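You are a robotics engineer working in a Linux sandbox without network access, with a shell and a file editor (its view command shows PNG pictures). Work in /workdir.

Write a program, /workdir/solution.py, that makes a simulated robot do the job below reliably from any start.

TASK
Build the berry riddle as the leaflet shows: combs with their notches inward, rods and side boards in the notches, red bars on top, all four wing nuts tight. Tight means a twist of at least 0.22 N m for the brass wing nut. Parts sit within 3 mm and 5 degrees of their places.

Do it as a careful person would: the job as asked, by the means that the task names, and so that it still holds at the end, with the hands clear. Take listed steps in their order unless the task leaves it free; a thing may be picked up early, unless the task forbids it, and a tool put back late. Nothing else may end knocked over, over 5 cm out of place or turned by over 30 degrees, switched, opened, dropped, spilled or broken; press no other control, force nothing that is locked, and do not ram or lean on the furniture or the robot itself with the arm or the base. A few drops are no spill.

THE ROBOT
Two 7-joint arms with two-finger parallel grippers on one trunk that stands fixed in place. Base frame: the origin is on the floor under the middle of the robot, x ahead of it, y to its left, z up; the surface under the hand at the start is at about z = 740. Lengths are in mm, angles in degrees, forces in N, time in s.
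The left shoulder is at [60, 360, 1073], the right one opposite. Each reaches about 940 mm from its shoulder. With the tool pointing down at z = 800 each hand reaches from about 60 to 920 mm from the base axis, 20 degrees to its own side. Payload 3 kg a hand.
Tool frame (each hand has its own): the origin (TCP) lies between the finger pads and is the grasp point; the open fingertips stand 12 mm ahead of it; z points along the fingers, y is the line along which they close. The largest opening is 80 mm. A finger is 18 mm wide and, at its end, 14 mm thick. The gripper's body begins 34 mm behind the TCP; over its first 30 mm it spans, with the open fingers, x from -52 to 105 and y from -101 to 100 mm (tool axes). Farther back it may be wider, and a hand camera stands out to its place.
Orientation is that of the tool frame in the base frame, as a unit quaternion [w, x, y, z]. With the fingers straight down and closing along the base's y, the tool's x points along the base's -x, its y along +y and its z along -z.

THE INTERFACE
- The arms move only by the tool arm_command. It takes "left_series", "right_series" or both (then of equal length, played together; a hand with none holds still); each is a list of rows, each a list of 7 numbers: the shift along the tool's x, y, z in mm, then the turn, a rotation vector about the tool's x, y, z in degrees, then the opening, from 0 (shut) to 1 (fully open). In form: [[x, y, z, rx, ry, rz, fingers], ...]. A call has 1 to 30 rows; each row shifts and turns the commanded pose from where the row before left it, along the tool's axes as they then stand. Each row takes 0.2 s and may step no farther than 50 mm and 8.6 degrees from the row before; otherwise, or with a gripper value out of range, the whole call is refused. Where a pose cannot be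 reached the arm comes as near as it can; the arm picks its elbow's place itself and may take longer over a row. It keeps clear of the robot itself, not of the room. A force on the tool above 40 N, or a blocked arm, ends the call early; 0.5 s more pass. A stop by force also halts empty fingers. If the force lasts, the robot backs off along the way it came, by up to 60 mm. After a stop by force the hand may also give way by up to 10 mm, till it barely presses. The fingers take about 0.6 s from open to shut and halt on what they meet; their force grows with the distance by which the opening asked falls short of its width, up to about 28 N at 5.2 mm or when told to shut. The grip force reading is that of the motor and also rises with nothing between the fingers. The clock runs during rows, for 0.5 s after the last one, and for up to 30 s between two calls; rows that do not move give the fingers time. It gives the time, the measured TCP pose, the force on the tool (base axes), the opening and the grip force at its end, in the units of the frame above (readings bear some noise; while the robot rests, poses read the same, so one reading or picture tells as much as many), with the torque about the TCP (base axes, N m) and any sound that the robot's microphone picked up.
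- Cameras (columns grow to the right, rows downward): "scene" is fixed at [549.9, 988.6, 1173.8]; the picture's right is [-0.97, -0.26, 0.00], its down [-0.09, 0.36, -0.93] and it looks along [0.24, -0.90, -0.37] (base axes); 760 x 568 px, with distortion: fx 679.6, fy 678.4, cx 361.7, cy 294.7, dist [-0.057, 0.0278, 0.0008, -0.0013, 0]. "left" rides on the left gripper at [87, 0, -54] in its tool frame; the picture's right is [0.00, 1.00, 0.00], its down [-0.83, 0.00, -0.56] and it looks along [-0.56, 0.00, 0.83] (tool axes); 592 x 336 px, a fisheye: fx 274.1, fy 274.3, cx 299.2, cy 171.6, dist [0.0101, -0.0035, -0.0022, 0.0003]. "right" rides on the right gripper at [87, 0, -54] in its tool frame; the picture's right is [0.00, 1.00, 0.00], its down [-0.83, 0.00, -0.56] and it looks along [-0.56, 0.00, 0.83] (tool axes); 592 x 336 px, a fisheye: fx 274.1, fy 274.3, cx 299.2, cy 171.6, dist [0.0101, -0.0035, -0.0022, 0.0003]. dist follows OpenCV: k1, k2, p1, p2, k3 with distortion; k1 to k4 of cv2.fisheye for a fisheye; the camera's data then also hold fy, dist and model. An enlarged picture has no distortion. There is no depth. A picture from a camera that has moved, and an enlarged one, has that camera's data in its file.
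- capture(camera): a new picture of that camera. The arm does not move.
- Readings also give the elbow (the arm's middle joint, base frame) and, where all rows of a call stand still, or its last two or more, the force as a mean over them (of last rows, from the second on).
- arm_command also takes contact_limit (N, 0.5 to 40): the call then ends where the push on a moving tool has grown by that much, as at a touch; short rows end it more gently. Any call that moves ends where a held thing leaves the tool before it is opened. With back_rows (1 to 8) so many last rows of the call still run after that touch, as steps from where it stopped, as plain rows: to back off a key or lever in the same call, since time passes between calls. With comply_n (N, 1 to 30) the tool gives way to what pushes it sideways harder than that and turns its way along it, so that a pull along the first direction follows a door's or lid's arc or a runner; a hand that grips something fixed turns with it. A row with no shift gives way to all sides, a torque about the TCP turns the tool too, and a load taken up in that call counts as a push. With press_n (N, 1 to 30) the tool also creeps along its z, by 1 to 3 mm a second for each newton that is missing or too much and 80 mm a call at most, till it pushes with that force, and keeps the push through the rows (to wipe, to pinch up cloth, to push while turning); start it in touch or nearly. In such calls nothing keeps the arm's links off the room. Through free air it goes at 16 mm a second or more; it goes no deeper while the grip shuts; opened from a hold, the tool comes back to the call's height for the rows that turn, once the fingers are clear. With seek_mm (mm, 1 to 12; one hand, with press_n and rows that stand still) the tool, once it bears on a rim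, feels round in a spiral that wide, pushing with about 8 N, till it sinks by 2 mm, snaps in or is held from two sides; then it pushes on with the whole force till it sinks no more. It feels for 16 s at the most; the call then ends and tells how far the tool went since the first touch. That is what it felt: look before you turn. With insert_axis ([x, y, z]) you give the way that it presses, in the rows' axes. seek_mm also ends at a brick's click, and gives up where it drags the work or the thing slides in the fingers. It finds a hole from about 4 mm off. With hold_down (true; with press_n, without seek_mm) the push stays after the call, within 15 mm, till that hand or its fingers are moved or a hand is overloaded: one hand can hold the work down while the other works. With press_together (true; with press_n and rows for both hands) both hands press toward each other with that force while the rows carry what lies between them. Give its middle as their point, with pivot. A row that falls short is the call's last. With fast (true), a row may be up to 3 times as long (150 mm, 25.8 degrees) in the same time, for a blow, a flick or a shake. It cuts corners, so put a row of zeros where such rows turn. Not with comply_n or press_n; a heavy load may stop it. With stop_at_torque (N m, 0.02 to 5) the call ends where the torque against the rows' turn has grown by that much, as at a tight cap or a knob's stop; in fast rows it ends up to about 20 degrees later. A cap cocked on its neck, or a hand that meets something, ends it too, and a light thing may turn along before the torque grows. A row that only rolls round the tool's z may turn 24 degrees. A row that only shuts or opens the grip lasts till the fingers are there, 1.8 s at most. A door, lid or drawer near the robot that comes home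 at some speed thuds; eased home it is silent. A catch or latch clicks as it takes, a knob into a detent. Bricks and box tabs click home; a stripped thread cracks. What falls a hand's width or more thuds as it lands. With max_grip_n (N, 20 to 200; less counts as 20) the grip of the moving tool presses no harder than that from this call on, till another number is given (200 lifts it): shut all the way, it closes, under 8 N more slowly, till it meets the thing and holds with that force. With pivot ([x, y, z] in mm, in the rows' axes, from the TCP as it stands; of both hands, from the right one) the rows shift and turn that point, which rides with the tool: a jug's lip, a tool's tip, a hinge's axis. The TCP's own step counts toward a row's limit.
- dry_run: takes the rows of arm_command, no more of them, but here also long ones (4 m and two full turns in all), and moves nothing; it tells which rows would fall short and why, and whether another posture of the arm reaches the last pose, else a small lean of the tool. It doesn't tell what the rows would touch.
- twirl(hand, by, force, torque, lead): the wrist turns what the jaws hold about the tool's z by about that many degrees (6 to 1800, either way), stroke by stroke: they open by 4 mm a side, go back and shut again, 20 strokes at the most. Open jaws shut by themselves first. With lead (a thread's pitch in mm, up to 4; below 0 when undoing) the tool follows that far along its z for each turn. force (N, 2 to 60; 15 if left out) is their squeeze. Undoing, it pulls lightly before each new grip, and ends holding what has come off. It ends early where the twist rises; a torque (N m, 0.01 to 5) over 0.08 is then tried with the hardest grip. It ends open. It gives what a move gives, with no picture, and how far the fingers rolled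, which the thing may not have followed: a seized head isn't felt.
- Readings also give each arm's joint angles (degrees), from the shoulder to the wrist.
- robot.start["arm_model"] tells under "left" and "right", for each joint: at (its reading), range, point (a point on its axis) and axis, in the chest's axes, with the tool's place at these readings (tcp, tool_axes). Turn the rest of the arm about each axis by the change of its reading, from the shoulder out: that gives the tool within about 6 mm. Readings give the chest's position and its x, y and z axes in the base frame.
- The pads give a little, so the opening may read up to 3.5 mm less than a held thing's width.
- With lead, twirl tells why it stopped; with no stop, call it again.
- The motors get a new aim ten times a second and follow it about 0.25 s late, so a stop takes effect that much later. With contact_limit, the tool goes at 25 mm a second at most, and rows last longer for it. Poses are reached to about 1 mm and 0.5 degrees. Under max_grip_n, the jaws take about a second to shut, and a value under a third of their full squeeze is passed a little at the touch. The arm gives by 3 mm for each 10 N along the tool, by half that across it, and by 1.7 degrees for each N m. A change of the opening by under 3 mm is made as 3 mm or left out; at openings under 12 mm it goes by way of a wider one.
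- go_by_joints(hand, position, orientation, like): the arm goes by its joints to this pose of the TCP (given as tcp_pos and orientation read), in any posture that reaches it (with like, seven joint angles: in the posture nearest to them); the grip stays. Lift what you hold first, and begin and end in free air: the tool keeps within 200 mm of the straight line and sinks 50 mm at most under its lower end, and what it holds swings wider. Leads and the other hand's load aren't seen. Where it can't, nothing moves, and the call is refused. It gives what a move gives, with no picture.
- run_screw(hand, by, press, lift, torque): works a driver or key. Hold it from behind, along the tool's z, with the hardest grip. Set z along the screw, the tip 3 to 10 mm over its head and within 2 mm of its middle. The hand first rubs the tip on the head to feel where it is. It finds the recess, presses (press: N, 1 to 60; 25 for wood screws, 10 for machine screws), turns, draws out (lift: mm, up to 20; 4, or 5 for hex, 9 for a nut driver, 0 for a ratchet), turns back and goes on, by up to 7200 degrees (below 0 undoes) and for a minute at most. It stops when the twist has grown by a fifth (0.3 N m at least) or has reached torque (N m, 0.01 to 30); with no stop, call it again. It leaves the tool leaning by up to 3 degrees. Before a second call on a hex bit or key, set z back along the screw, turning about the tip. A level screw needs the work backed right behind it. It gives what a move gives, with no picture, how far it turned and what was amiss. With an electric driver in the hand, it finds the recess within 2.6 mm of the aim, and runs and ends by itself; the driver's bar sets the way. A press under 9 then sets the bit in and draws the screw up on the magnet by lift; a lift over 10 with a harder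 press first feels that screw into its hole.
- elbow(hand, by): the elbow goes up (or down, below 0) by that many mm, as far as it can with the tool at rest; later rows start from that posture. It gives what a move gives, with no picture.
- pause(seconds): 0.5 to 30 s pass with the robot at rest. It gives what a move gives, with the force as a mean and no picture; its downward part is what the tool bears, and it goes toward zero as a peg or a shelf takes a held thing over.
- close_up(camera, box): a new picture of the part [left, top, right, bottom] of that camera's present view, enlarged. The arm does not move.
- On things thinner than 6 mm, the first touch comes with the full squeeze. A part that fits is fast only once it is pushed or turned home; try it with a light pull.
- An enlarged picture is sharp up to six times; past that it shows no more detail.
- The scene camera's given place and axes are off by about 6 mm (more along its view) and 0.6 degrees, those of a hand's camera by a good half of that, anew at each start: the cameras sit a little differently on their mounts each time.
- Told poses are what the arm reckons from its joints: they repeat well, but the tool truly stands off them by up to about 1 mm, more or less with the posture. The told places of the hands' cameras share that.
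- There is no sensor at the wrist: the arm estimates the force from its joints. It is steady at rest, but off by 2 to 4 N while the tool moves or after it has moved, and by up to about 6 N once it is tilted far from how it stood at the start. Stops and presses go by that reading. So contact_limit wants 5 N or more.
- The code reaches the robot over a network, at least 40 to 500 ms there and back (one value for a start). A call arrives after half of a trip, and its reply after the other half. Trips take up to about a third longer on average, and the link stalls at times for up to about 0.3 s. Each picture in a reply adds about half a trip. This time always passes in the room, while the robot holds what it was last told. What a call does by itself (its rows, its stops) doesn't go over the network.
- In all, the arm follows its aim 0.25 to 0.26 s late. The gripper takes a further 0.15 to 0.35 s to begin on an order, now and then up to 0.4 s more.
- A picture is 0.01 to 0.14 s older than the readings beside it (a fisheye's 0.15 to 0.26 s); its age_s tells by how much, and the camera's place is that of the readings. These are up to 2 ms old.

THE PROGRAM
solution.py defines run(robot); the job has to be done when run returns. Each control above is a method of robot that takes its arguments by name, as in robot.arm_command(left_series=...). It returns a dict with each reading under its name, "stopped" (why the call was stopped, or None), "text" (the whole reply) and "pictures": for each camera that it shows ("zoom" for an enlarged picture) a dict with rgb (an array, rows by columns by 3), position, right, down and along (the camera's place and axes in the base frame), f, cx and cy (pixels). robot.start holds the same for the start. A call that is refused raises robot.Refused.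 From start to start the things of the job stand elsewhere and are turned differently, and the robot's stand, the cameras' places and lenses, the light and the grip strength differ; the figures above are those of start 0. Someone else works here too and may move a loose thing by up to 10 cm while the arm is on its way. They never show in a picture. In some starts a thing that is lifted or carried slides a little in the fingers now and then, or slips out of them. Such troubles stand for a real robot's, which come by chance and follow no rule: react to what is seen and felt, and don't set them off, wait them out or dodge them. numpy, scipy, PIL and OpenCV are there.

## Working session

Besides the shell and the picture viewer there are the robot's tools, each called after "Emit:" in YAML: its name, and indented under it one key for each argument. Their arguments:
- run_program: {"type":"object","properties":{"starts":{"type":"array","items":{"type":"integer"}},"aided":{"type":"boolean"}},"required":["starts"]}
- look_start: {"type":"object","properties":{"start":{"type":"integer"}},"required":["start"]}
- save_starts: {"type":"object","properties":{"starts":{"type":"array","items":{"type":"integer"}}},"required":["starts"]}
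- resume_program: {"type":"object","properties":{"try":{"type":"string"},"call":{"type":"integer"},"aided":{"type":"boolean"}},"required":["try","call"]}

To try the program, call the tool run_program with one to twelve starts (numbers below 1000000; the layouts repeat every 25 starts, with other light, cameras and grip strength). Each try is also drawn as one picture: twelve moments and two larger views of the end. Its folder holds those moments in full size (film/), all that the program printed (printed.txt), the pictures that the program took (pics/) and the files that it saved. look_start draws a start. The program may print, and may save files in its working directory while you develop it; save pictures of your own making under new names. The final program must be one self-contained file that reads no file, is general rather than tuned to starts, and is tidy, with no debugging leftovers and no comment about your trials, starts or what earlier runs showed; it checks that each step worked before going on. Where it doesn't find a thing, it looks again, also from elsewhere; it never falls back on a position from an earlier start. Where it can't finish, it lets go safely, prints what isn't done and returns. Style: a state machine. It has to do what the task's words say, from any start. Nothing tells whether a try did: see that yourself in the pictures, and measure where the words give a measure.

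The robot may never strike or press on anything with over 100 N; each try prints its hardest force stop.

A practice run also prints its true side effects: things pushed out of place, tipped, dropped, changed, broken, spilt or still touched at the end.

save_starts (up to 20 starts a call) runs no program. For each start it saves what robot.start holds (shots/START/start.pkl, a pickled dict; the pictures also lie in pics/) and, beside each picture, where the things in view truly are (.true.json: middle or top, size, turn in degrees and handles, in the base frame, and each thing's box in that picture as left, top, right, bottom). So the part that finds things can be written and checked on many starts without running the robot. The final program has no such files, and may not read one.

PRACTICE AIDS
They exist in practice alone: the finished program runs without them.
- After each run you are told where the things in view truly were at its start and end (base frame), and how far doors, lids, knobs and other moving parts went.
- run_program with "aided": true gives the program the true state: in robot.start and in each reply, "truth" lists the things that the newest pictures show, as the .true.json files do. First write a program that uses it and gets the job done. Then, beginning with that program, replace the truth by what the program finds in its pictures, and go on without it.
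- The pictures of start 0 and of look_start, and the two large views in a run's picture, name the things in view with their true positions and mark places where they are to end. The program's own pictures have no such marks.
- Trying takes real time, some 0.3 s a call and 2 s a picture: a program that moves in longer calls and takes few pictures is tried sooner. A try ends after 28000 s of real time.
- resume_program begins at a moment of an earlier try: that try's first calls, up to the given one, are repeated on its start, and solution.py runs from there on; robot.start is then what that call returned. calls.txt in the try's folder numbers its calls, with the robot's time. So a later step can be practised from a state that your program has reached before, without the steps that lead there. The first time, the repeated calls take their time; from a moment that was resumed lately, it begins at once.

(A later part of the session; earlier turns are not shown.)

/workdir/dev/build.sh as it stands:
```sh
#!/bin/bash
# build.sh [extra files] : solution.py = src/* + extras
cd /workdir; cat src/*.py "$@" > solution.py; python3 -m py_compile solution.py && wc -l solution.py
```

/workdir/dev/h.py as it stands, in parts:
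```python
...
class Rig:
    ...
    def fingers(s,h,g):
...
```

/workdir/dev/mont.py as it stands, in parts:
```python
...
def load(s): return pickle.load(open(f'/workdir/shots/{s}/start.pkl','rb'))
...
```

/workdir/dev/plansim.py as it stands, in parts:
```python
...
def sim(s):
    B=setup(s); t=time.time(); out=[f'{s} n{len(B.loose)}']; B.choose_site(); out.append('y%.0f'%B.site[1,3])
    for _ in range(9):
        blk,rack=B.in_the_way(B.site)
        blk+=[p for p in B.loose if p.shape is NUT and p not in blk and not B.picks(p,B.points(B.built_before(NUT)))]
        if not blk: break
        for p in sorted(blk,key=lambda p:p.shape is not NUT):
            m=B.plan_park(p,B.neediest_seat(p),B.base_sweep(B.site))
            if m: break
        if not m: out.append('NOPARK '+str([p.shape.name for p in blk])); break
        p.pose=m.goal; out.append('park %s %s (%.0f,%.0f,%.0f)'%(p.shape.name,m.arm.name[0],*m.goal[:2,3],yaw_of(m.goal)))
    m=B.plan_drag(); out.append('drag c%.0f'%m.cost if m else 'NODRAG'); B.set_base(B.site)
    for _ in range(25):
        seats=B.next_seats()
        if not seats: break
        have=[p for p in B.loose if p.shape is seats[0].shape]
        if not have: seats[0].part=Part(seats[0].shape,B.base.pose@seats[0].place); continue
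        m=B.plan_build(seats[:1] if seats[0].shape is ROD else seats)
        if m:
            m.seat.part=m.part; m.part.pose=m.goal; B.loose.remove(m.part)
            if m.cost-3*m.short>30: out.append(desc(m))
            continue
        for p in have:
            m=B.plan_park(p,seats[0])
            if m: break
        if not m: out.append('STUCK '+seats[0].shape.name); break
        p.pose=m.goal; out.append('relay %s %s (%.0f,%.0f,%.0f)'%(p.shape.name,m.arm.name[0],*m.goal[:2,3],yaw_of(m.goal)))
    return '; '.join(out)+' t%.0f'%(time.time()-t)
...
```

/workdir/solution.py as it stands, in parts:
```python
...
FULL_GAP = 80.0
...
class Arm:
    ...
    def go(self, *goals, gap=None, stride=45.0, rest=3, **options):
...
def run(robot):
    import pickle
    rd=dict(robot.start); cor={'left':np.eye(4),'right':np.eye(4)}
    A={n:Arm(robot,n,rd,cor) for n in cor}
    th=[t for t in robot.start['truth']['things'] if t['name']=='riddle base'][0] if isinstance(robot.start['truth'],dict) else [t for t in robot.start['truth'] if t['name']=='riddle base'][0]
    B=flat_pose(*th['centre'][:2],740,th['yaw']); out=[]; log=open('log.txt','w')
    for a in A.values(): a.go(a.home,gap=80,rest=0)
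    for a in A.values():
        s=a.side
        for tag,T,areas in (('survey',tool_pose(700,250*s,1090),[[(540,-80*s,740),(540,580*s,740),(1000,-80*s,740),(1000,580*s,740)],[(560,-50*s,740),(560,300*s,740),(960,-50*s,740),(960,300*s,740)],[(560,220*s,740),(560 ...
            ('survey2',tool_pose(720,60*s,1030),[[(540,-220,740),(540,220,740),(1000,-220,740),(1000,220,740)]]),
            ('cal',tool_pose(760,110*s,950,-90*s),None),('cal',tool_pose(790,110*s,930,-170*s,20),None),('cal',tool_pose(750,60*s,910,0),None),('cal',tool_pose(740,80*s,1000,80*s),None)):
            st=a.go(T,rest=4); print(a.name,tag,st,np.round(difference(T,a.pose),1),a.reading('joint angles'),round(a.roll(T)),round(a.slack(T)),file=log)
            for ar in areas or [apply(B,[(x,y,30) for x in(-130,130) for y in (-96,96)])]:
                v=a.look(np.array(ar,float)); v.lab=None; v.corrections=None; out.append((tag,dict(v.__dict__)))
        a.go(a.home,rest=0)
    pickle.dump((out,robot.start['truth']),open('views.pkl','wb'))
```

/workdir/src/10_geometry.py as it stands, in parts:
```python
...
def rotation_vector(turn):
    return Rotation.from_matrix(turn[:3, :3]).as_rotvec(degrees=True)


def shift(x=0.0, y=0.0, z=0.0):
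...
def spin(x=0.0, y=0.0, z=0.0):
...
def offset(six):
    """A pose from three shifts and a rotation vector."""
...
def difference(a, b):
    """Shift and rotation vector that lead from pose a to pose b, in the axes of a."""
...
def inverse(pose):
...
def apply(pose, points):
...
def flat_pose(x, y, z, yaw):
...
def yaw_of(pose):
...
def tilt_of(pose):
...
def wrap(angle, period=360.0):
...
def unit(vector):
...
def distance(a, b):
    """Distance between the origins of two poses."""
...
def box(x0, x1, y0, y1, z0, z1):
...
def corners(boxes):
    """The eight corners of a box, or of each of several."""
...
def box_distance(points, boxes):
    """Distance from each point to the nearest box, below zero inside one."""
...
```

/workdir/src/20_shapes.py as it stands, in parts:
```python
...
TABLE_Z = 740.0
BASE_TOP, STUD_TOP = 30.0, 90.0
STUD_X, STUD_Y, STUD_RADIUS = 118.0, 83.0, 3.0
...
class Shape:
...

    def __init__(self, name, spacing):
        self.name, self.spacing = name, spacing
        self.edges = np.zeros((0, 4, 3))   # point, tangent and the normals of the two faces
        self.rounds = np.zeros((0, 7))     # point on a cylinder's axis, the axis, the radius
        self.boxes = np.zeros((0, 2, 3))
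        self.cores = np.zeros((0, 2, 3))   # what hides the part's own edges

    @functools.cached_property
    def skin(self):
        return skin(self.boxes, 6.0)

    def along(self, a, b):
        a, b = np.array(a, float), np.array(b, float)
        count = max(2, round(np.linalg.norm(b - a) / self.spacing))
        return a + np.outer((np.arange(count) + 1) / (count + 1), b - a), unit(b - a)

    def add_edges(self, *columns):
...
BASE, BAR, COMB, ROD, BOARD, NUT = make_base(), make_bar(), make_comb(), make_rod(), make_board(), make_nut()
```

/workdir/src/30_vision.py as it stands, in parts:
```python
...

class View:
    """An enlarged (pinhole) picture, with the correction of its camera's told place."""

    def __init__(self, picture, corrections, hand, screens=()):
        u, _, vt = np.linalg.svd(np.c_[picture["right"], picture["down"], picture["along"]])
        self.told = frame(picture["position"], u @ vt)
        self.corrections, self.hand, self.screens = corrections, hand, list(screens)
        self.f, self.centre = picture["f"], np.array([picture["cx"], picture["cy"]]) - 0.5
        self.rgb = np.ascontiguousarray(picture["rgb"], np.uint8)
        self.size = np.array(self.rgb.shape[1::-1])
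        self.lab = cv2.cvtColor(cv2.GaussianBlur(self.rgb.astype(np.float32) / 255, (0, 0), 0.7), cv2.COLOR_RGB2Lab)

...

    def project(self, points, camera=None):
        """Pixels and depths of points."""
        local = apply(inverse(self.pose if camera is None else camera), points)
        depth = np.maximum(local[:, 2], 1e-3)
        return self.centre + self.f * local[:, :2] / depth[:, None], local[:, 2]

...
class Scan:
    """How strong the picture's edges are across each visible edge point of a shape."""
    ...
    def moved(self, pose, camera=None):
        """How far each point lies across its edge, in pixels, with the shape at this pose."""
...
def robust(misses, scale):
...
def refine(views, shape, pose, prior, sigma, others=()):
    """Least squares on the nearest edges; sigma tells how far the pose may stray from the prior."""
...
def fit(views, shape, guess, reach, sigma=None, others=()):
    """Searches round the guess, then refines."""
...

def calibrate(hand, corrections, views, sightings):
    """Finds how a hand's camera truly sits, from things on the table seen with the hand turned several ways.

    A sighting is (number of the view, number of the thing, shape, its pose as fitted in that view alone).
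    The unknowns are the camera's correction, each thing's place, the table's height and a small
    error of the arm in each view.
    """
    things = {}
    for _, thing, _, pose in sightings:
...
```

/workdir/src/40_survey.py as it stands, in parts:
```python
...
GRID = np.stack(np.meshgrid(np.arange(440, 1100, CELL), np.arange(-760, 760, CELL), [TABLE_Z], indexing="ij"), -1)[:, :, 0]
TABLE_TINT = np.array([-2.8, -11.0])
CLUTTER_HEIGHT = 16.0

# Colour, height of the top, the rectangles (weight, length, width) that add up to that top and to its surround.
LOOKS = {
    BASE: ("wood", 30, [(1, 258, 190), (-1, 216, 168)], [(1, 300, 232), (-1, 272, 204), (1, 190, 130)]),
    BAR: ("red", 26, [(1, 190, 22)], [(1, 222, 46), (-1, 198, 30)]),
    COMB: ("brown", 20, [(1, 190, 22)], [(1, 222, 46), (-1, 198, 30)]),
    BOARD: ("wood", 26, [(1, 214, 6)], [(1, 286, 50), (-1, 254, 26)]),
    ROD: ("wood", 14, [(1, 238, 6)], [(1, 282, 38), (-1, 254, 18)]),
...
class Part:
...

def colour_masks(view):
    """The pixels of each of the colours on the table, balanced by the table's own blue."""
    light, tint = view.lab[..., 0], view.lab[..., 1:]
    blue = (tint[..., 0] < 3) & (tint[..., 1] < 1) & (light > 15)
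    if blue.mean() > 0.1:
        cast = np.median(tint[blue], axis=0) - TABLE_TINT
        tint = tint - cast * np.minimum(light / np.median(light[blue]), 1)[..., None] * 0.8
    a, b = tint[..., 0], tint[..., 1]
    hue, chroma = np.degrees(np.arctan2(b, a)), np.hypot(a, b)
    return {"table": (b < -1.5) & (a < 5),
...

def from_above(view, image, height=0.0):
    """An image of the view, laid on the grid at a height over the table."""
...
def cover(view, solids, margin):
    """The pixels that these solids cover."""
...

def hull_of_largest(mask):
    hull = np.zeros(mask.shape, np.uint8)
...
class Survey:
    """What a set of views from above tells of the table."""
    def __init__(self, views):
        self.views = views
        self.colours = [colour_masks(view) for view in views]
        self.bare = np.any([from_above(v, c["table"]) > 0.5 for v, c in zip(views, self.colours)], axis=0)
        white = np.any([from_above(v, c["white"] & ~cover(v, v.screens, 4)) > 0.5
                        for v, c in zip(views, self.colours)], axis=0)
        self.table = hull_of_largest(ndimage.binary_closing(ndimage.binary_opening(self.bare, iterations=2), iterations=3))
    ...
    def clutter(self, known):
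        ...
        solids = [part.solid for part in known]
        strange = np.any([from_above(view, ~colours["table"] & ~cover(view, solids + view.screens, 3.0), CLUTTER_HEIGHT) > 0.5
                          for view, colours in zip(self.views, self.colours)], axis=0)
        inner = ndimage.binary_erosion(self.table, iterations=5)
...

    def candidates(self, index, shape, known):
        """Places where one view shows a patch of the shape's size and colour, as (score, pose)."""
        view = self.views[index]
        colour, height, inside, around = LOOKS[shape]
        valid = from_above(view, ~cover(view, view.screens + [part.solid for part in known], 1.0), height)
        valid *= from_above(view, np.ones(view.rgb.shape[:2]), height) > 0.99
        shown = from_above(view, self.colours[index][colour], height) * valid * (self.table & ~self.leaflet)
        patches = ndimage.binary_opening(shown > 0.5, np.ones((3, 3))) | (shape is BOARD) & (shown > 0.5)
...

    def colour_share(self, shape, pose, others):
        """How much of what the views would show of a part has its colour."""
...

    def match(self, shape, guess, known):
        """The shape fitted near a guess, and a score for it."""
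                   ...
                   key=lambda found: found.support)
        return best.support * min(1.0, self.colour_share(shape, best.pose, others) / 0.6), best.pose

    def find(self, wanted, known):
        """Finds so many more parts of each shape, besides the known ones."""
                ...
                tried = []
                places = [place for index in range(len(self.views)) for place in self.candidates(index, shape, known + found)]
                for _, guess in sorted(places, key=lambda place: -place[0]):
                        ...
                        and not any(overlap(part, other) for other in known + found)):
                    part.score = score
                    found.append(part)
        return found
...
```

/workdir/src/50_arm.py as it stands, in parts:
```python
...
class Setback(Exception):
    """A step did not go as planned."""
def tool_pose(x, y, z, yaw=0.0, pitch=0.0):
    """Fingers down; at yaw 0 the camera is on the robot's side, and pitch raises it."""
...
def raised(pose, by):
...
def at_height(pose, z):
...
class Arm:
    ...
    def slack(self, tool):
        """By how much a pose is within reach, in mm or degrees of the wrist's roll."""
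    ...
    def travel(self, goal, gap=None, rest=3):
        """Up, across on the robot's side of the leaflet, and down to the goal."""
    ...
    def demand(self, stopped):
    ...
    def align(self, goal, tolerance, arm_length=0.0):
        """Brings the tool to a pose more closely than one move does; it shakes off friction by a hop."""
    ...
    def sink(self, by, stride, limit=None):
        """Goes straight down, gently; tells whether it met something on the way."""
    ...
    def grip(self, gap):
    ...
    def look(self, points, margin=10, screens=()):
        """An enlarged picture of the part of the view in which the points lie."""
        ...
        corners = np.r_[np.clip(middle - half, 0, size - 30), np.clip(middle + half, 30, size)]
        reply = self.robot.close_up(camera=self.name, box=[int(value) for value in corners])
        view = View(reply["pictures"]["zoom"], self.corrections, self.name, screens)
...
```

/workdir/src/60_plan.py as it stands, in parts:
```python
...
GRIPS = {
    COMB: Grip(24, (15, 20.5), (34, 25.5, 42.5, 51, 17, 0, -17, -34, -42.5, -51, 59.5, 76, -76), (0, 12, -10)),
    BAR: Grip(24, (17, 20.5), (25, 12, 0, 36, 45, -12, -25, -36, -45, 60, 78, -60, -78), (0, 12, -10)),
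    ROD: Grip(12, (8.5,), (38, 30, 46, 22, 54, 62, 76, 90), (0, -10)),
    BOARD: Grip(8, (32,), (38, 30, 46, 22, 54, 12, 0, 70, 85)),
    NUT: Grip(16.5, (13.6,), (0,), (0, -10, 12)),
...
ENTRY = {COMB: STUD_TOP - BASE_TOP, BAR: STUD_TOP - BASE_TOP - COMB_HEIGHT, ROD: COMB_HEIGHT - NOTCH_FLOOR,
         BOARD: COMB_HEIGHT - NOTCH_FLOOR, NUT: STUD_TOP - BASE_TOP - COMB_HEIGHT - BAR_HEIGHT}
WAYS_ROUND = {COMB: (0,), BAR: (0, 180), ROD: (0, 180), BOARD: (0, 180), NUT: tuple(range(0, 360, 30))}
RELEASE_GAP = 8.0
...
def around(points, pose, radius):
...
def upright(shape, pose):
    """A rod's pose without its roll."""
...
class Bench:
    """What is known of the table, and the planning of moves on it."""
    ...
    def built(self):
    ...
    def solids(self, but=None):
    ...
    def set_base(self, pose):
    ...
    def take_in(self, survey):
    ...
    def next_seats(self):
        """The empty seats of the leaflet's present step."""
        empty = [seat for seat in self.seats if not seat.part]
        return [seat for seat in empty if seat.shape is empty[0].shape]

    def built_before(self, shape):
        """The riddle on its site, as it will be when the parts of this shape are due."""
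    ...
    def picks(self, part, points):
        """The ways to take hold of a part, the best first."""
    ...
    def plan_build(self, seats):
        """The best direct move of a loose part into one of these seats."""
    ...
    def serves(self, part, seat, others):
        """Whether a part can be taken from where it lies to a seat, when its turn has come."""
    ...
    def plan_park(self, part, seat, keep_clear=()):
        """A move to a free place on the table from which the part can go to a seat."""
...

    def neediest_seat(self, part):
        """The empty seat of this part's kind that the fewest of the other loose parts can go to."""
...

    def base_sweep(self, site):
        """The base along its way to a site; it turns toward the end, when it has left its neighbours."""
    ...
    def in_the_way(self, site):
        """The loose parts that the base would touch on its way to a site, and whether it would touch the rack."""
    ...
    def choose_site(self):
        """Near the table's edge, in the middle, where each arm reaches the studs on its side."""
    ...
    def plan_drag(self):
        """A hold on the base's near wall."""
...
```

```bash
cd /workdir; sed -i 's/BOARD: Grip(8, (32,)/BOARD: Grip(8, (33.5, 37)/' src/60_plan.py
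python3 - <<'E'
p='/workdir/src/40_survey.py'; s=open(p).read()
old=s[s.index("    def colour_share"):s.index("    def match(")]
s=s.replace(old,'')
s=s.replace('''def hull_of_largest''','''def colour_share(views, colour, solid, others):
    """How much of what the views would show of a solid has a colour; None where they show too little of it."""
    hits = total = 0
    for view in views:
        boxes, pose = solid
        mask = cover(view, [(boxes[boxes[:, 1, 2] > 3], pose)], -0.5) & ~cover(view, others + view.screens, 0.5)
        hits, total = hits + view.colours[colour][mask].sum(), total + mask.sum()
    return hits / total if total > 60 else None


def hull_of_largest''')
s=s.replace('''        return best.support * min(1.0, self.colour_share(shape, best.pose, others) / 0.6), best.pose''','''        share = colour_share(self.views, LOOKS[shape][0], (shape.cores, best.pose), others) or 0.0
        return best.support * min(1.0, share / 0.6), best.pose''')
old=s[s.index("def colour_masks"):s.index("def from_above")]
s=s.replace(old,'')
s=s.replace("        self.colours = [colour_masks(view) for view in views]\n","")
s=s.replace('''from_above(v, c["table"]) > 0.5 for v, c in zip(views, self.colours)]''','''from_above(view, view.colours["table"]) > 0.5 for view in views]''')
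s=s.replace('''from_above(v, c["white"] & ~cover(v, v.screens, 4)) > 0.5
                        for v, c in zip(views, self.colours)]''','''from_above(view, view.colours["white"] & ~cover(view, view.screens, 4)) > 0.5 for view in views]''')
s=s.replace('''~colours["table"] & ~cover(view, solids + view.screens, 3.0), CLUTTER_HEIGHT) > 0.5
                          for view, colours in zip(self.views, self.colours)]''','''~view.colours["table"] & ~cover(view, solids + view.screens, 3.0), CLUTTER_HEIGHT) > 0.5
                          for view in self.views]''')
s=s.replace("def candidates(self, index, shape, known):","def candidates(self, view, shape, known):").replace("        view = self.views[index]\n","").replace("self.colours[index][colour]","view.colours[colour]")
s=s.replace("for index in range(len(self.views)) for place in self.candidates(index,","for view in self.views for place in self.candidates(view,")
s=s.replace("TABLE_TINT = np.array([-2.8, -11.0])\n","").replace("                    part.score = score\n","")
open(p,'w').write(s)
body=old.replace("def colour_masks(view):","@functools.cached_property\ndef colours(self):").replace("view.lab","self.lab").rstrip()
body='\n'.join(('    '+l if l else l) for l in body.split('\n'))+'\n\n'
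p='/workdir/src/30_vision.py'; s=open(p).read()
s=s.replace("    def project(self",body+"    def project(self").replace("class View:","TABLE_TINT = np.array([-2.8, -11.0])\n\n\nclass View:")
open(p,'w').write(s)
E
cat > src/70_states.py <<'E'
# ---------------------------------------------------------------- the job

class State(enum.Enum):
    CALIBRATE = enum.auto()
    SURVEY = enum.auto()
    CHOOSE = enum.auto()
    DRAW_BASE = enum.auto()
    PICK = enum.auto()
    PARK = enum.auto()
    APPROACH = enum.auto()
    AIM = enum.auto()
    ENTER = enum.auto()
    SEAT = enum.auto()
    TIGHTEN = enum.auto()
    CHECK = enum.auto()
    INSPECT = enum.auto()
    RECOVER = enum.auto()
    FINISH = enum.auto()


COUNT = {COMB: 2, ROD: 7, BOARD: 2, BAR: 2, NUT: 4}
LOOK_Z = TABLE_Z + 185
MOST_SETBACKS = 25
GOOD_FIT = 0.5

# How far a part may lie from where it is thought to be: along its x, y, z and about them.
ON_TABLE = {BASE: [8, 8, 1, 0.2, 0.2, 2], COMB: [8, 5, 1, 0.3, 0.3, 2], BAR: [8, 5, 1, 0.3, 0.3, 2],
            BOARD: [14, 5, 1, 0.5, 0.3, 2], ROD: [16, 5, 5, 0, 2, 2], NUT: [5, 5, 1, 1, 1, 20]}
IN_HAND = {COMB: [8, 1, 5, 1, 5, 0.5], BAR: [8, 1, 5, 1, 5, 0.5], BOARD: [8, 0.6, 5, 1, 5, 0.4],
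           ROD: [8, 0.6, 5, 0, 5, 0.4], NUT: [2.5, 0.6, 3, 2, 10, 15]}


def ends(part):
    reach = part.shape.boxes[:, 1, 0].max()
    return apply(part.pose, [[-reach, 0, 0], [reach, 0, 0]])


class Job:
    def __init__(self, robot):
        readings, corrections = dict(robot.start), {"left": np.eye(4), "right": np.eye(4)}
        self.arms = [Arm(robot, name, readings, corrections) for name in corrections]
        self.bench = Bench(self.arms)
        self.uncalibrated = list(self.arms)
        self.move = None        # the move under way
        self.held = None        # the carried part in the tool's frame
        self.attempts = 0       # at the present seat
        self.setbacks = 0
        self.surveys = 0        # since the last part was built in
        self.parkings = 0

    def step(self, state):
        try:
            return getattr(self, state.name.lower())()
        except (Setback, self.arms[0].robot.Refused) as setback:
            print(f"{state.name}: {setback}")
            self.setbacks += 1
            return State.RECOVER if self.setbacks <= MOST_SETBACKS else State.FINISH

    # ------------------------------------------------------------ helpers

    def use(self, arm):
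        """Only one hand is over the table at a time."""
        for other in self.arms:
            if other is not arm and distance(other.aim, other.home) > 20:
                other.travel(other.home, rest=0)

    def refit(self, part, views, reach, sigma=None):
        found = fit(views, part.shape, part.pose, reach, sigma, self.bench.solids(part))
        if found.support < GOOD_FIT or found.points < 20:
            raise Setback(f"the {part.shape.name} is not where it was")
        if part is self.bench.base:
            self.bench.set_base(found.pose)
        part.pose = upright(part.shape, found.pose)

    def refit_riddle(self, views):
        """The base, and the combs, which have some play on it."""
        self.refit(self.bench.base, views, ON_TABLE[BASE])
        for seat in self.bench.seats:
            if seat.part and seat.shape is COMB:
                comb = seat.part
                found = refine(views, COMB, comb.pose, comb.pose, [0.7, 0.7, 0.2, 0.1, 0.05, 0.3], self.bench.solids(comb))
                if found.support > GOOD_FIT:
                    comb.pose = found.pose

    def watch_neighbours(self, view, centre):
        """Someone may have moved one of the things that lie near."""
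        for part in self.bench.loose:
            if part is not self.move.part and len(around(part.points, centre, 130)):
                share = colour_share([view], "table", (part.shape.cores, part.pose), self.bench.solids(part))
                if share is not None and share > 0.6:
                    raise Setback(f"a {part.shape.name} has been moved")

    def measure_held(self, view):
        """Where the carried part is in the fingers."""
        part, reach = self.move.part, np.array(IN_HAND[self.move.part.shape])
        guess = view.tool @ self.held
        found = fit([view], part.shape, guess, reach)
        if found.support < 0.7:
            found = max(found, fit([view], part.shape, guess, reach * [3, 1, 3, 1, 3, 1]), key=lambda each: each.support)
        if found.support < GOOD_FIT - 0.1:
            raise Setback(f"the {part.shape.name} is not seen in the fingers")
        part.pose = upright(part.shape, found.pose)
        self.held = inverse(view.tool) @ part.pose

    def held_points(self):
        """The stretch of the carried part that the hand's camera can see."""
        points = apply(self.held, self.move.part.shape.skin)
        return apply(self.move.arm.pose, points[(points[:, 0] > -20) & (points[:, 0] < 115)])

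    def riddle_points(self):
        return apply(self.bench.base.pose, corners(box(-130, 130, -96, 96, BASE_TOP, STUD_TOP - 20)))

    def seat_pose(self):
        """Where the carried part is to end. Rods and boards go by the combs, the rest by the studs."""
        seat, base = self.move.seat, self.bench.base.pose
        pose = base @ seat.place
        if seat.shape in (ROD, BOARD):
            notches = [apply(comb.part.pose @ inverse(comb.place) @ seat.place, [np.sign(comb.place[0, 3]) * STUD_X, 0, 0])
                       for comb in self.bench.seats[:2]]
            pose = flat_pose(*np.mean(notches, axis=0), math.degrees(math.atan2(*(notches[1] - notches[0])[1::-1])))
        way = min(WAYS_ROUND[seat.shape], key=lambda way: abs(wrap(yaw_of(pose) + way - yaw_of(self.move.goal))))
        return flat_pose(*pose[:3, 3], yaw_of(pose) + way)

    def tool_for(self, goal):
        """The tool's pose that brings the carried part to a goal."""
        return goal @ inverse(self.held)

    def let_go(self):
        arm = self.move.arm
        arm.grip(arm.gap + RELEASE_GAP + 1)
        self.held = None
        arm.demand(arm.go(raised(arm.aim, 24), stride=8, rest=0))

    # ------------------------------------------------------------ looking round

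    def calibrate(self):
        """Finds how a hand's camera sits, by looking at the base from several sides."""
        arm, bench = self.uncalibrated[0], self.bench
        self.use(arm)
        for x, y in ((720, 60), (700, 250), (620, -60)):
            arm.travel(tool_pose(x, y * arm.side, TABLE_Z + 290), gap=FULL_GAP)
            views = [arm.look(corners(box(560, 1000, -230, 230, TABLE_Z, TABLE_Z)))]
            found = Survey(views).find({BASE: 1}, [])
            if found:
                break
        else:
            raise Setback("the base is not seen")
        bench.base = found[0]
        centre = shift(min(bench.base.pose[0, 3], 820), np.clip(bench.base.pose[1, 3], -30, 30), TABLE_Z)
        for x, y, z, yaw, pitch in ((-80, 80, 260, 75, 0), (-70, 60, 170, 0, 0), (-60, 110, 210, -90, 0), (-30, 110, 190, -170, 20)):
            arm.travel(centre @ tool_pose(x, y * arm.side, z, yaw * arm.side, pitch))
            views.append(arm.look(self.riddle_points()))
        fits = [fit([view], BASE, bench.base.pose, [14, 14, 7, 2, 2, 2]) for view in views]
        if min(found.support for found in fits) < GOOD_FIT:
            raise Setback("the base is not seen well from all sides")
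        bench.base.pose, error = calibrate_camera(views, BASE, flat_pose(*bench.base.pose[:2, 3], TABLE_Z, yaw_of(bench.base.pose)), fits)
        if error > 1.5:
            raise Setback("the views of the base do not agree")
        self.uncalibrated.pop(0)
        return State.CALIBRATE if self.uncalibrated else State.SURVEY

    def survey(self):
        """Looks over the whole table; each further survey in a row does so from other places."""
        bench, views = self.bench, []
        x, y, z = ((700, 0, 330), (640, 50, 290), (750, -40, 360))[self.surveys % 3]
        self.surveys += 1
        for arm in sorted(self.arms, key=lambda arm: -distance(arm.aim, arm.home)):
            self.use(arm)
            for middle in (110, 380):
                arm.travel(tool_pose(x, (middle + y) * arm.side, TABLE_Z + z), gap=FULL_GAP)
                views.append(arm.look(corners(box(540, 1000, middle - 230, middle + 230, TABLE_Z, TABLE_Z)) * [1, arm.side, 1]))
        survey = Survey(views)
        if fit(views, BASE, bench.base.pose, ON_TABLE[BASE], others=[part.solid for part in bench.built[1:]]).support < GOOD_FIT:
            for found in survey.find({BASE: 1}, []):
                bench.set_base(found.pose @ spin(z=180 * round(wrap(yaw_of(bench.base.pose) - yaw_of(found.pose)) / 180)))
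        bench.loose = []
        self.refit_riddle(views)
        wanted = {shape: sum(seat.shape is shape and not seat.part for seat in bench.seats) for shape in COUNT}
        bench.loose = survey.find(wanted, bench.built)
        bench.take_in(survey)
        return State.SURVEY if len(bench.loose) < sum(wanted.values()) and self.surveys < 2 else State.CHOOSE

    def choose(self):
        """Plans the next move."""
        bench = self.bench
        seats = bench.next_seats()
        if not seats:
            return State.INSPECT
        if bench.site is None:
            bench.choose_site()
        way = difference(bench.site, bench.base.pose)
        if np.linalg.norm(way[:2]) > (10 if len(bench.built) == 1 else 25) or abs(way[5]) > 8:
            return self.clear_way()
        self.move = bench.plan_build(seats)
        if self.move:
            return State.PICK
        due = [part for part in bench.loose if part.shape is seats[0].shape]
        neighbours = [other for part in due for other in bench.loose
                      if other not in due and box_distance(apply(inverse(part.pose), other.points), part.shape.boxes).min() < 40]
        return self.park_one([(part, seats[0]) for part in due] + [(part, None) for part in neighbours])

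    def clear_way(self):
        """The far studs are out of reach where the base stands, so it is drawn nearer; what is in its way goes aside first."""
        bench = self.bench
        bench.choose_site()
        blockers, _ = bench.in_the_way(bench.site)
        finished = bench.points(bench.built_before(NUT))
        blockers += [part for part in bench.loose if part.shape is NUT and part not in blockers and not bench.picks(part, finished)]
        if blockers:
            return self.park_one([(part, None) for part in sorted(blockers, key=lambda part: part.shape is not NUT)],
                                 bench.base_sweep(bench.site))
        self.move = bench.plan_drag()
        return State.DRAW_BASE if self.move else self.stuck("the base cannot be gripped")

    def park_one(self, choices, keep_clear=()):
        if self.parkings < 30:
            for part, seat in choices:
                for target in [seat] if seat else self.bench.seats_by_need(part):
                    self.move = self.bench.plan_park(part, target, keep_clear)
                    if self.move:
                        self.parkings += 1
                        return State.PICK
        return self.stuck(f"no way is found to fetch a {self.bench.next_seats()[0].shape.name}")

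    def stuck(self, reason):
        print(reason)
        return State.SURVEY if self.surveys < 4 else State.FINISH

    # ------------------------------------------------------------ moving things on the table

    def take_hold(self, width):
        """Looks at the part from above and from close by, and shuts the fingers on it."""
        move, arm, part = self.move, self.move.arm, self.move.part
        self.use(arm)
        tool = part.pose @ move.grasp
        arm.travel(at_height(tool, TRAVEL_Z), gap=move.gap)
        view = arm.look(np.concatenate([part.points, apply(tool, corners(box(-90, 90, -90, 90, 0, 0)))]))
        self.refit(part, [view], ON_TABLE[part.shape])
        self.watch_neighbours(view, tool)
        tool = part.pose @ move.grasp
        hover = raised(tool, part.shape.boxes[0, 1, 2] - move.grasp[2, 3] + 12.2 + 14)
        arm.demand(arm.go(at_height(tool, TRAVEL_Z), at_height(tool, max(hover[2, 3], TABLE_Z + 58)), stride=30))
        view = arm.look(around(part.points, tool @ shift(x=30), 110 if part.shape is BASE else 75), margin=25)
        self.refit(part, [view], np.array(ON_TABLE[part.shape]) / 2)
        tool = part.pose @ move.grasp
        over = at_height(tool, arm.aim[2, 3])
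        arm.demand(arm.go(over))
        arm.align(over, max(0.5, (move.gap - width) / 6))
        arm.demand(arm.sink(over[2, 3] - tool[2, 3], 4, limit=7))
        if not width - 4 < arm.grip(0) < width + 1.5:
            raise Setback(f"the fingers did not shut on the {part.shape.name}")
        return inverse(arm.pose) @ part.pose

    def draw_base(self):
        move, arm, bench = self.move, self.move.arm, self.bench
        in_hand = self.take_hold(14)
        way = [base.pose @ inverse(in_hand) for base in bench.base_sweep(bench.site)[1:]]
        arm.demand(arm.go(*way, stride=8, contact_limit=25))
        bench.set_base(arm.pose @ in_hand)
        self.let_go()
        arm.travel(at_height(arm.aim, LOOK_Z))
        self.refit_riddle([arm.look(self.riddle_points())])
        return State.SURVEY

    def pick(self):
        move, arm = self.move, self.move.arm
        self.held = self.take_hold(GRIPS[move.part.shape].width)
        arm.demand(arm.go(raised(arm.aim, 16), stride=4, rest=0))
        arm.travel(at_height(arm.aim, TRAVEL_Z))
        self.measure_held(arm.look(self.held_points()))
        self.attempts = 0
        return State.APPROACH if move.seat else State.PARK

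    def park(self):
        """Sets the carried part down on the table."""
        move, arm, part = self.move, self.move.arm, self.move.part
        arm.travel(at_height(self.tool_for(move.goal), TRAVEL_Z))
        view = arm.look(np.concatenate([self.held_points(), apply(move.goal, part.shape.skin)]))
        self.measure_held(view)
        self.watch_neighbours(view, move.goal)
        tool = self.tool_for(move.goal)
        arm.demand(arm.go(at_height(tool, TRAVEL_Z), raised(tool, 45), stride=30, rest=0))
        arm.sink(45.4, 4, limit=5)
        if arm.pose[2, 3] > tool[2, 3] + 3:
            raise Setback(f"the {part.shape.name} met something over the table")
        part.pose = move.goal
        self.let_go()
        arm.travel(at_height(arm.aim, TRAVEL_Z))
        self.refit(part, [arm.look(part.points)], ON_TABLE[part.shape])
        return State.CHOOSE

    # ------------------------------------------------------------ building in

    def beside_seat(self, tool):
        """A pose from which the camera sees past the part to the whole riddle."""
        inward = np.sign((self.bench.base.pose[:3, 3] - tool[:3, 3]) @ tool[:3, 1]) or 1
        poses = [at_height(tool @ shift(y=35 * side), LOOK_Z) for side in (inward, -inward, 0)]
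        return next((pose for pose in poses if self.move.arm.slack(pose) > 3), poses[-1])

    def approach(self):
        """Carries the part over the riddle, and measures that."""
        arm = self.move.arm
        arm.travel(self.beside_seat(self.tool_for(self.seat_pose())))
        view = arm.look(np.concatenate([self.riddle_points(), self.held_points()]))
        self.measure_held(view)
        self.refit_riddle([view])
        return State.AIM

    def aim(self):
        """Holds the part just over its seat and measures the two against each other."""
        move, arm, bench, shape = self.move, self.move.arm, self.bench, self.move.part.shape
        hover = raised(self.tool_for(self.seat_pose()), ENTRY[shape] + 5)
        arm.demand(arm.go(at_height(hover, max(arm.aim[2, 3], hover[2, 3])), hover, stride=25))
        below = [point - ENTRY[shape] * Z + side * 30 * hover[:3, 1] for point in self.held_points()[::20] for side in (-1, 1)]
        view = arm.look(np.concatenate([self.held_points(), below]))
        self.measure_held(view)
        combs = [seat.part for seat in bench.seats[:2] if seat.part]
        near = min(combs, key=lambda comb: distance(comb.pose, view.pose)) if shape in (ROD, BOARD) else bench.base
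        found = refine([view], near.shape, near.pose, near.pose, [0.5, 0.5, 0.3, 0, 0, 0], bench.solids(near))
        if found.support > GOOD_FIT:
            bench.set_base(shift(*(found.pose[:3, 3] - near.pose[:3, 3])) @ bench.base.pose)
        hover = raised(self.tool_for(self.seat_pose()), ENTRY[shape] + 3)
        arm.demand(arm.go(hover))
        arm.align(hover, *{BOARD: (0.35, 120), ROD: (0.5, 60)}.get(shape, (0.5, 0)))
        return State.ENTER

    def enter(self):
        """Lowers the part a little way into its seat, and sees whether it went in or was pushed up in the fingers."""
        move, arm, shape = self.move, self.move.arm, self.move.part.shape
        if shape is NUT:
            return State.TIGHTEN
        before, top = self.held, arm.aim
        depth = min(3 + (11 if shape in (COMB, BAR) else 7), ENTRY[shape] + 3 - move.short)
        stopped = arm.sink(depth, 2, limit=6)
        self.measure_held(arm.look(self.held_points()))
        pushed = np.abs(ends(Part(shape, self.held)) - ends(Part(shape, before))).max()
        if not stopped and pushed < 2.5:
            return State.SEAT
        self.attempts += 1
        arm.demand(arm.go(raised(top, 8), stride=5))
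        if self.attempts > 5:
            raise Setback(f"the {shape.name} does not go into its seat")
        return State.APPROACH if self.attempts % 2 == 0 else State.AIM

    def seat(self):
        """Lowers the part home. Combs and bars are set outward within their play, which leaves room for the rods and boards."""
        move, arm, shape = self.move, self.move.arm, self.move.part.shape
        goal = self.seat_pose()
        if shape in (COMB, BAR):
            if shape is COMB:
                arm.demand(arm.sink(arm.aim[2, 3] - self.tool_for(goal)[2, 3] - 2, 5, limit=10))
            outward = unit((goal[:3, 3] - self.bench.base.pose[:3, 3]) * (X + Y))
            arm.demand(arm.go(shift(*outward * (1.8 if shape is COMB else 0.9)) @ arm.aim, stride=1))
            goal = shift(*outward * 0.9) @ goal
        if not move.short:
            arm.sink(arm.aim[2, 3] - self.tool_for(goal)[2, 3] + 0.3, 3, limit=7)
        move.part.pose = goal
        self.let_go()
        return State.CHECK

    def seated(self, part, views):
        """Whether the views show a part lying home."""
        others = self.bench.solids(part)
        home = refine(views, part.shape, part.pose, part.pose, [1, 0.7, 0.3, 0.2, 0.1, 0.3], others)
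        free = fit(views, part.shape, part.pose, [4, 5, 14, 2, 6, 2], others=others)
        if home.support > max(GOOD_FIT, free.support - 0.08):
            part.pose = upright(part.shape, home.pose)
            return True
        part.pose = upright(part.shape, free.pose)
        return False

    def check(self):
        move, arm, bench = self.move, self.move.arm, self.bench
        arm.travel(self.beside_seat(arm.aim) @ shift(z=20))
        view = arm.look(self.riddle_points())
        bench.loose.remove(move.part)
        move.seat.part = move.part
        self.refit_riddle([view])
        if not self.seated(move.part, [view]):
            move.seat.part = None
            bench.loose.append(move.part)
            raise Setback(f"the {move.part.shape.name} does not lie home")
        self.surveys = 0
        return State.CHOOSE

    def tighten(self):
        return State.FINISH

    def inspect(self):
        return State.FINISH

    # ------------------------------------------------------------ setbacks and the end

    def recover(self):
        return State.FINISH

    def finish(self):
        return None


def run(robot):
    job, state = Job(robot), State.CALIBRATE
    while state:
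        state = job.step(state)
E
python3 - <<'E'
p='/workdir/src/30_vision.py'; s=open(p).read()
old=s[s.index("def calibrate("):]
s=s.replace(old,'''def calibrate_camera(views, shape, start, fits):
    """Finds how a hand's camera truly sits, from a thing on the table seen with the hand turned several ways.

    The unknowns are the camera's correction, the thing's place and a small error of the arm in each view.
    It gives the thing's pose and the largest of those errors.
    """
    corrections, hand = views[0].corrections, views[0].hand
    sigma = np.r_[[5] * 3, [0.7] * 3, 100, 100, 0.5, 100, ([0.25] * 3 + [0.03] * 3) * len(views)]
    values = np.r_[difference(np.eye(4), corrections[hand]), np.zeros(len(sigma) - 6)]

    def poses(values, index):
        return (shift(*values[6:9]) @ start @ spin(z=values[9]),
                views[index].told @ offset(values[10 + 6 * index:][:6]) @ offset(values[:6]))

    in_camera = [inverse(view.pose) @ found.pose for view, found in zip(views, fits)]
    for reach, scales in ((3, (30, 10, 4, 2)), (3, (2, 1.5)), (2, (1, 1))):
        scans = [Scan(view, shape, view.pose @ pose, ()) for view, pose in zip(views, in_camera)]
        peaks = [scan.peaks(reach) for scan in scans]
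        for scale in scales:
            information, pull = np.diag(1 / sigma ** 2), -values / sigma ** 2
            for index, (scan, (places, weights)) in enumerate(zip(scans, peaks)):
                now = scan.moved(*poses(values, index))
                used = np.r_[:10, 10 + 6 * index + np.arange(6)]
                slopes = np.stack([(scan.moved(*poses(values + step, index)) - now) / 0.01
                                   for step in 0.01 * np.eye(len(values))[used]], 1)
                weighted = slopes.T * weights * robust(places - now, scale)
                information[np.ix_(used, used)] += weighted @ slopes
                pull[used] += weighted @ (places - now)
            values = values + np.linalg.solve(information, pull)
        in_camera = [inverse(camera) @ pose for pose, camera in (poses(values, index) for index in range(len(views)))]
    corrections[hand] = offset(values[:6])
    return poses(values, 0)[0], np.abs(values[10:].reshape(-1, 6)[:, :3]).max()


''')
open(p,'w').write(s)
p='/workdir/src/60_plan.py'; s=open(p).read()
old=s[s.index("    def neediest_seat"):s.index("    def base_sweep")]
s=s.replace(old,'''    def seats_by_need(self, part):
        """The empty seats of this part's kind, first those that the fewest of the other loose parts can go to."""
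        rest = [other for other in self.loose if other is not part and other.shape is part.shape]
        seats = [seat for seat in self.seats if seat.shape is part.shape and not seat.part]
        if part.shape is not NUT:
            return seats[:1]
        return sorted(seats, key=lambda seat: sum(self.serves(other, seat, []) for other in rest))

''')
s=s.replace('''        return [seat for seat in empty if seat.shape is empty[0].shape]
''','''        return [seat for seat in empty if seat.shape is empty[0].shape][:1 if empty and empty[0].shape is ROD else None]
''')
open(p,'w').write(s)
E
sed -i 's/B.neediest_seat(p)/B.seats_by_need(p)[0]/' dev/plansim.py
cat > dev/debug.py <<'E'


# ================================================================ dev hooks
import pickle as _pk, os as _os, time as _time, traceback as _tb
RESUME = None
np.set_printoptions(precision=2, suppress=True, linewidth=220)
_LOG = open('log.txt', 'w', buffering=1); _G = dict(calls=0, views=0, t=0.0)
_print = print
def log(*a): _print(*a, file=_LOG)
def print(*a): _print(*a); log('!!', *a)
def _p(T): return np.r_[T[:3, 3], yaw_of(T), tilt_of(T)]
class _Proxy:
    def __init__(self, r): self._r = r; self.start = r.start; self.Refused = r.Refused
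    def __getattr__(self, n):
        def f(**k):
            _G['calls'] += 1; r = getattr(self._r, n)(**k); _G['t'] = r.get('time', _G['t'])
            if r.get('stopped'): log('    stop c%d' % _G['calls'], r['stopped'][:200])
            if 'ound' in r.get('text', '') and n != 'close_up':
                log('    snd c%d' % _G['calls'], [l for l in r['text'].split('\n') if 'ound' in l])
            if 'truth' in r: _G['truth'] = r['truth']
            return r
        return f
_SH = {s.name: s for s in (BASE, BAR, COMB, ROD, BOARD, NUT)}
class _P(_pk.Pickler):
    def persistent_id(self, o):
        if isinstance(o, Shape): return ('shape', o.name)
        if isinstance(o, _Proxy): return ('robot', 0)
        if isinstance(o, type) and o.__name__ in globals() and globals()[o.__name__] is o: return ('cls', o.__name__)
    def reducer_override(self, o):
        if type(o).__name__ in globals() and globals()[type(o).__name__] is type(o) and not isinstance(o, enum.Enum) and type(o).__name__ != 'Rotation':
            return (object.__new__, (type(o),), o.__dict__)
        return NotImplemented
class _U(_pk.Unpickler):
    def persistent_load(self, i): return _SH[i[1]] if i[0] == 'shape' else _G['robot'] if i[0] == 'robot' else globals()[i[1]]
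_look = Arm.look
def _look2(self, *a, **k):
    v = _look(self, *a, **k); _G['views'] += 1; v.n = _G['views']; j = _G['job']
    d = {k: x for k, x in v.__dict__.items() if k not in ('lab', 'rgb')}; d['png'] = cv2.imencode('.jpg', v.rgb, [1, 97, cv2.IMWRITE_JPEG_SAMPLING_FACTOR, cv2.IMWRITE_JPEG_SAMPLING_FACTOR_444])[1]
    d['parts'] = [(p.shape.name, p.pose) for p in j.bench.parts if p]; d['held'] = j.held; d['state'] = _G['state']
    d['part'] = j.move and j.move.part.shape.name
    _pk.dump(d, _G['vf']); _G['vf'].flush(); return v
Arm.look = _look2
def _wrap(name):
    f = globals()[name]
    def g(views, shape, pose, *a, **k):
        _G['d'] = _G.get('d', 0) + 1
        try: r = f(views, shape, pose, *a, **k)
        finally: _G['d'] -= 1
        if not _G['d'] and not _G.get('quiet'): log('    %s v%d %s s%.2f n%d' % (name, views[0].n, shape.name, r.support, r.points), difference(pose, r.pose))
        return r
    globals()[name] = g
_wrap('fit'); _wrap('refine')
_find = Survey.find
def _find2(self, *a):
    _G['quiet'] = 1; r = _find(self, *a); _G['quiet'] = 0
    log('    found', '; '.join('%s %.0f %.0f %.0f y%.0f t%.0f' % (p.shape.name, *_p(p.pose)) for p in r)); return r
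Survey.find = _find2
_align = Arm.align
def _align2(self, goal, *a):
    c = _G['calls']; e = difference(goal, self.pose); _align(self, goal, *a); log('    align', e, '->', difference(goal, self.pose), _G['calls'] - c)
Arm.align = _align2
_sink = Arm.sink
def _sink2(self, by, *a, **k):
    g = raised(self.aim, -by); r = _sink(self, by, *a, **k); log('    sink %.1f' % by, difference(g, self.pose), 'F', self.force); return r
Arm.sink = _sink2
_grip = Arm.grip
def _grip2(self, g): r = _grip(self, g); log('    grip %.1f -> %.1f' % (g, r)); return r
Arm.grip = _grip2
def run(robot):
    _G['robot'] = _Proxy(robot); _G['vf'] = open('views.pk', 'wb'); sf = open('states.pk', 'wb'); t0 = _time.time()
    if RESUME:
        f = open(RESUME[0] + '/states.pk', 'rb'); _G['calls'] = RESUME[1]
        while True:
            c, name, blob = _pk.load(f)
            if c == RESUME[1] and (len(RESUME) < 3 or name == RESUME[2]): break
        import io, zlib; job = _U(io.BytesIO(zlib.decompress(blob))).load(); state = State[name]
        if 'patch_job' in globals(): patch_job(job)
    else: job, state = Job(_G['robot']), State.CALIBRATE
    _G['job'] = job
    while state:
        import io, zlib; b = io.BytesIO(); _P(b).dump(job); _pk.dump((_G['calls'], state.name, zlib.compress(b.getvalue(), 1)), sf); sf.flush()
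        m = job.move; _G['state'] = state.name
        log('%s c%d t%.0f r%.0f' % (state.name, _G['calls'], _G['t'], _time.time() - t0), *(['%s %s at' % (m.arm.name, m.part.shape.name), _p(m.part.pose), 'to', _p(m.goal), 'grasp', inverse(m.grasp)[:3, 3], 'gap', m.gap, 'short', m.short] if state.name in ('PICK', 'DRAW_BASE') else []))
        try: state = job.step(state)
        except Exception: log(_tb.format_exc()); raise
    log('END c%d t%.0f r%.0f' % (_G['calls'], _G['t'], _time.time() - t0), job.arms[0].corrections and {k: difference(np.eye(4), v) for k, v in job.arms[0].corrections.items()})
E
dev/build.sh dev/debug.py
```

```text
1647 solution.py
```

Emit:
run_program:
  starts: [3]

```text
start 3: the program ran to its end; ended at 609 s after 298 calls; force stops 0; side effects: none; picture: runs/013_start3/film.png
truly, at the start (base frame, mm): riddle base middle [868.0, 9.0, 785.0], turned -96.0 degrees; birch rod middle [752.0, 464.0, 746.0], turned 8.0 degrees; birch rod middle [770.0, 388.0, 758.0], turned 0.0 degrees; birch rod middle [770.0, 347.0, 758.0], turned 0.0 degrees; birch rod middle [770.0, 304.0, 758.0], turned 0.0 degrees; birch rod middle [776.0, 264.0, 758.0], turned 0.0 degrees; birch rod middle [770.0, 222.0, 758.0], turned 0.0 degrees; birch rod middle [770.0, 183.0, 758.0], turned 0.0 degrees; notched comb middle [844.0, -183.0, 750.0], turned -89.0 degrees; side board middle [612.0, -29.0, 759.0], turned -96.0 degrees; clamp bar middle [890.0, -309.0, 753.0], turned -88.0 degrees; notched comb middle [844.0, -233.0, 750.0], turned 87.0 degrees; side board middle [673.0, 1.0, 759.0], turned -78.0 degrees; clamp bar middle [828.0, -395.0, 753.0], turned -83.0 degrees; brass wing nut middle [683.0, -174.0, 750.0], turned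 15.0 degrees; brass wing nut middle [652.0, -262.0, 750.0], turned 23.0 degrees
truly, at the end (base frame, mm): riddle base middle [678.0, 2.0, 785.0], turned -90.0 degrees; birch rod middle [694.0, 1.0, 786.0], turned -90.0 degrees; birch rod middle [728.0, 2.0, 786.0], turned -90.0 degrees; birch rod middle [660.0, 1.0, 786.0], turned -90.0 degrees; birch rod middle [626.0, 0.0, 786.0], turned -90.0 degrees; birch rod middle [776.0, 264.0, 758.0], turned 0.0 degrees; birch rod middle [762.0, 441.0, 746.0], turned 90.0 degrees; birch rod middle [770.0, 183.0, 758.0], turned 0.0 degrees; notched comb middle [677.0, -117.0, 782.0], turned -90.0 degrees; side board middle [589.0, -364.0, 759.0], turned -90.0 degrees; clamp bar middle [890.0, -309.0, 753.0], turned -88.0 degrees; notched comb middle [677.0, 121.0, 782.0], turned 90.0 degrees; side board middle [601.0, 296.0, 759.0], turned -89.0 degrees; clamp bar middle [828.0, -395.0, 753.0], turned -83.0 degrees; brass wing nut middle [619.0, -197.0, 750.0], turned 59.0 degrees; brass wing nut middle [652.0, -262.0, 750.0], turned 23.0 degrees
no way is found to fetch a comb
PARK: the left hand was stopped: stopped in row 4 (left hand): the held thing left the tool; the commanded pose is now the measured one
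```

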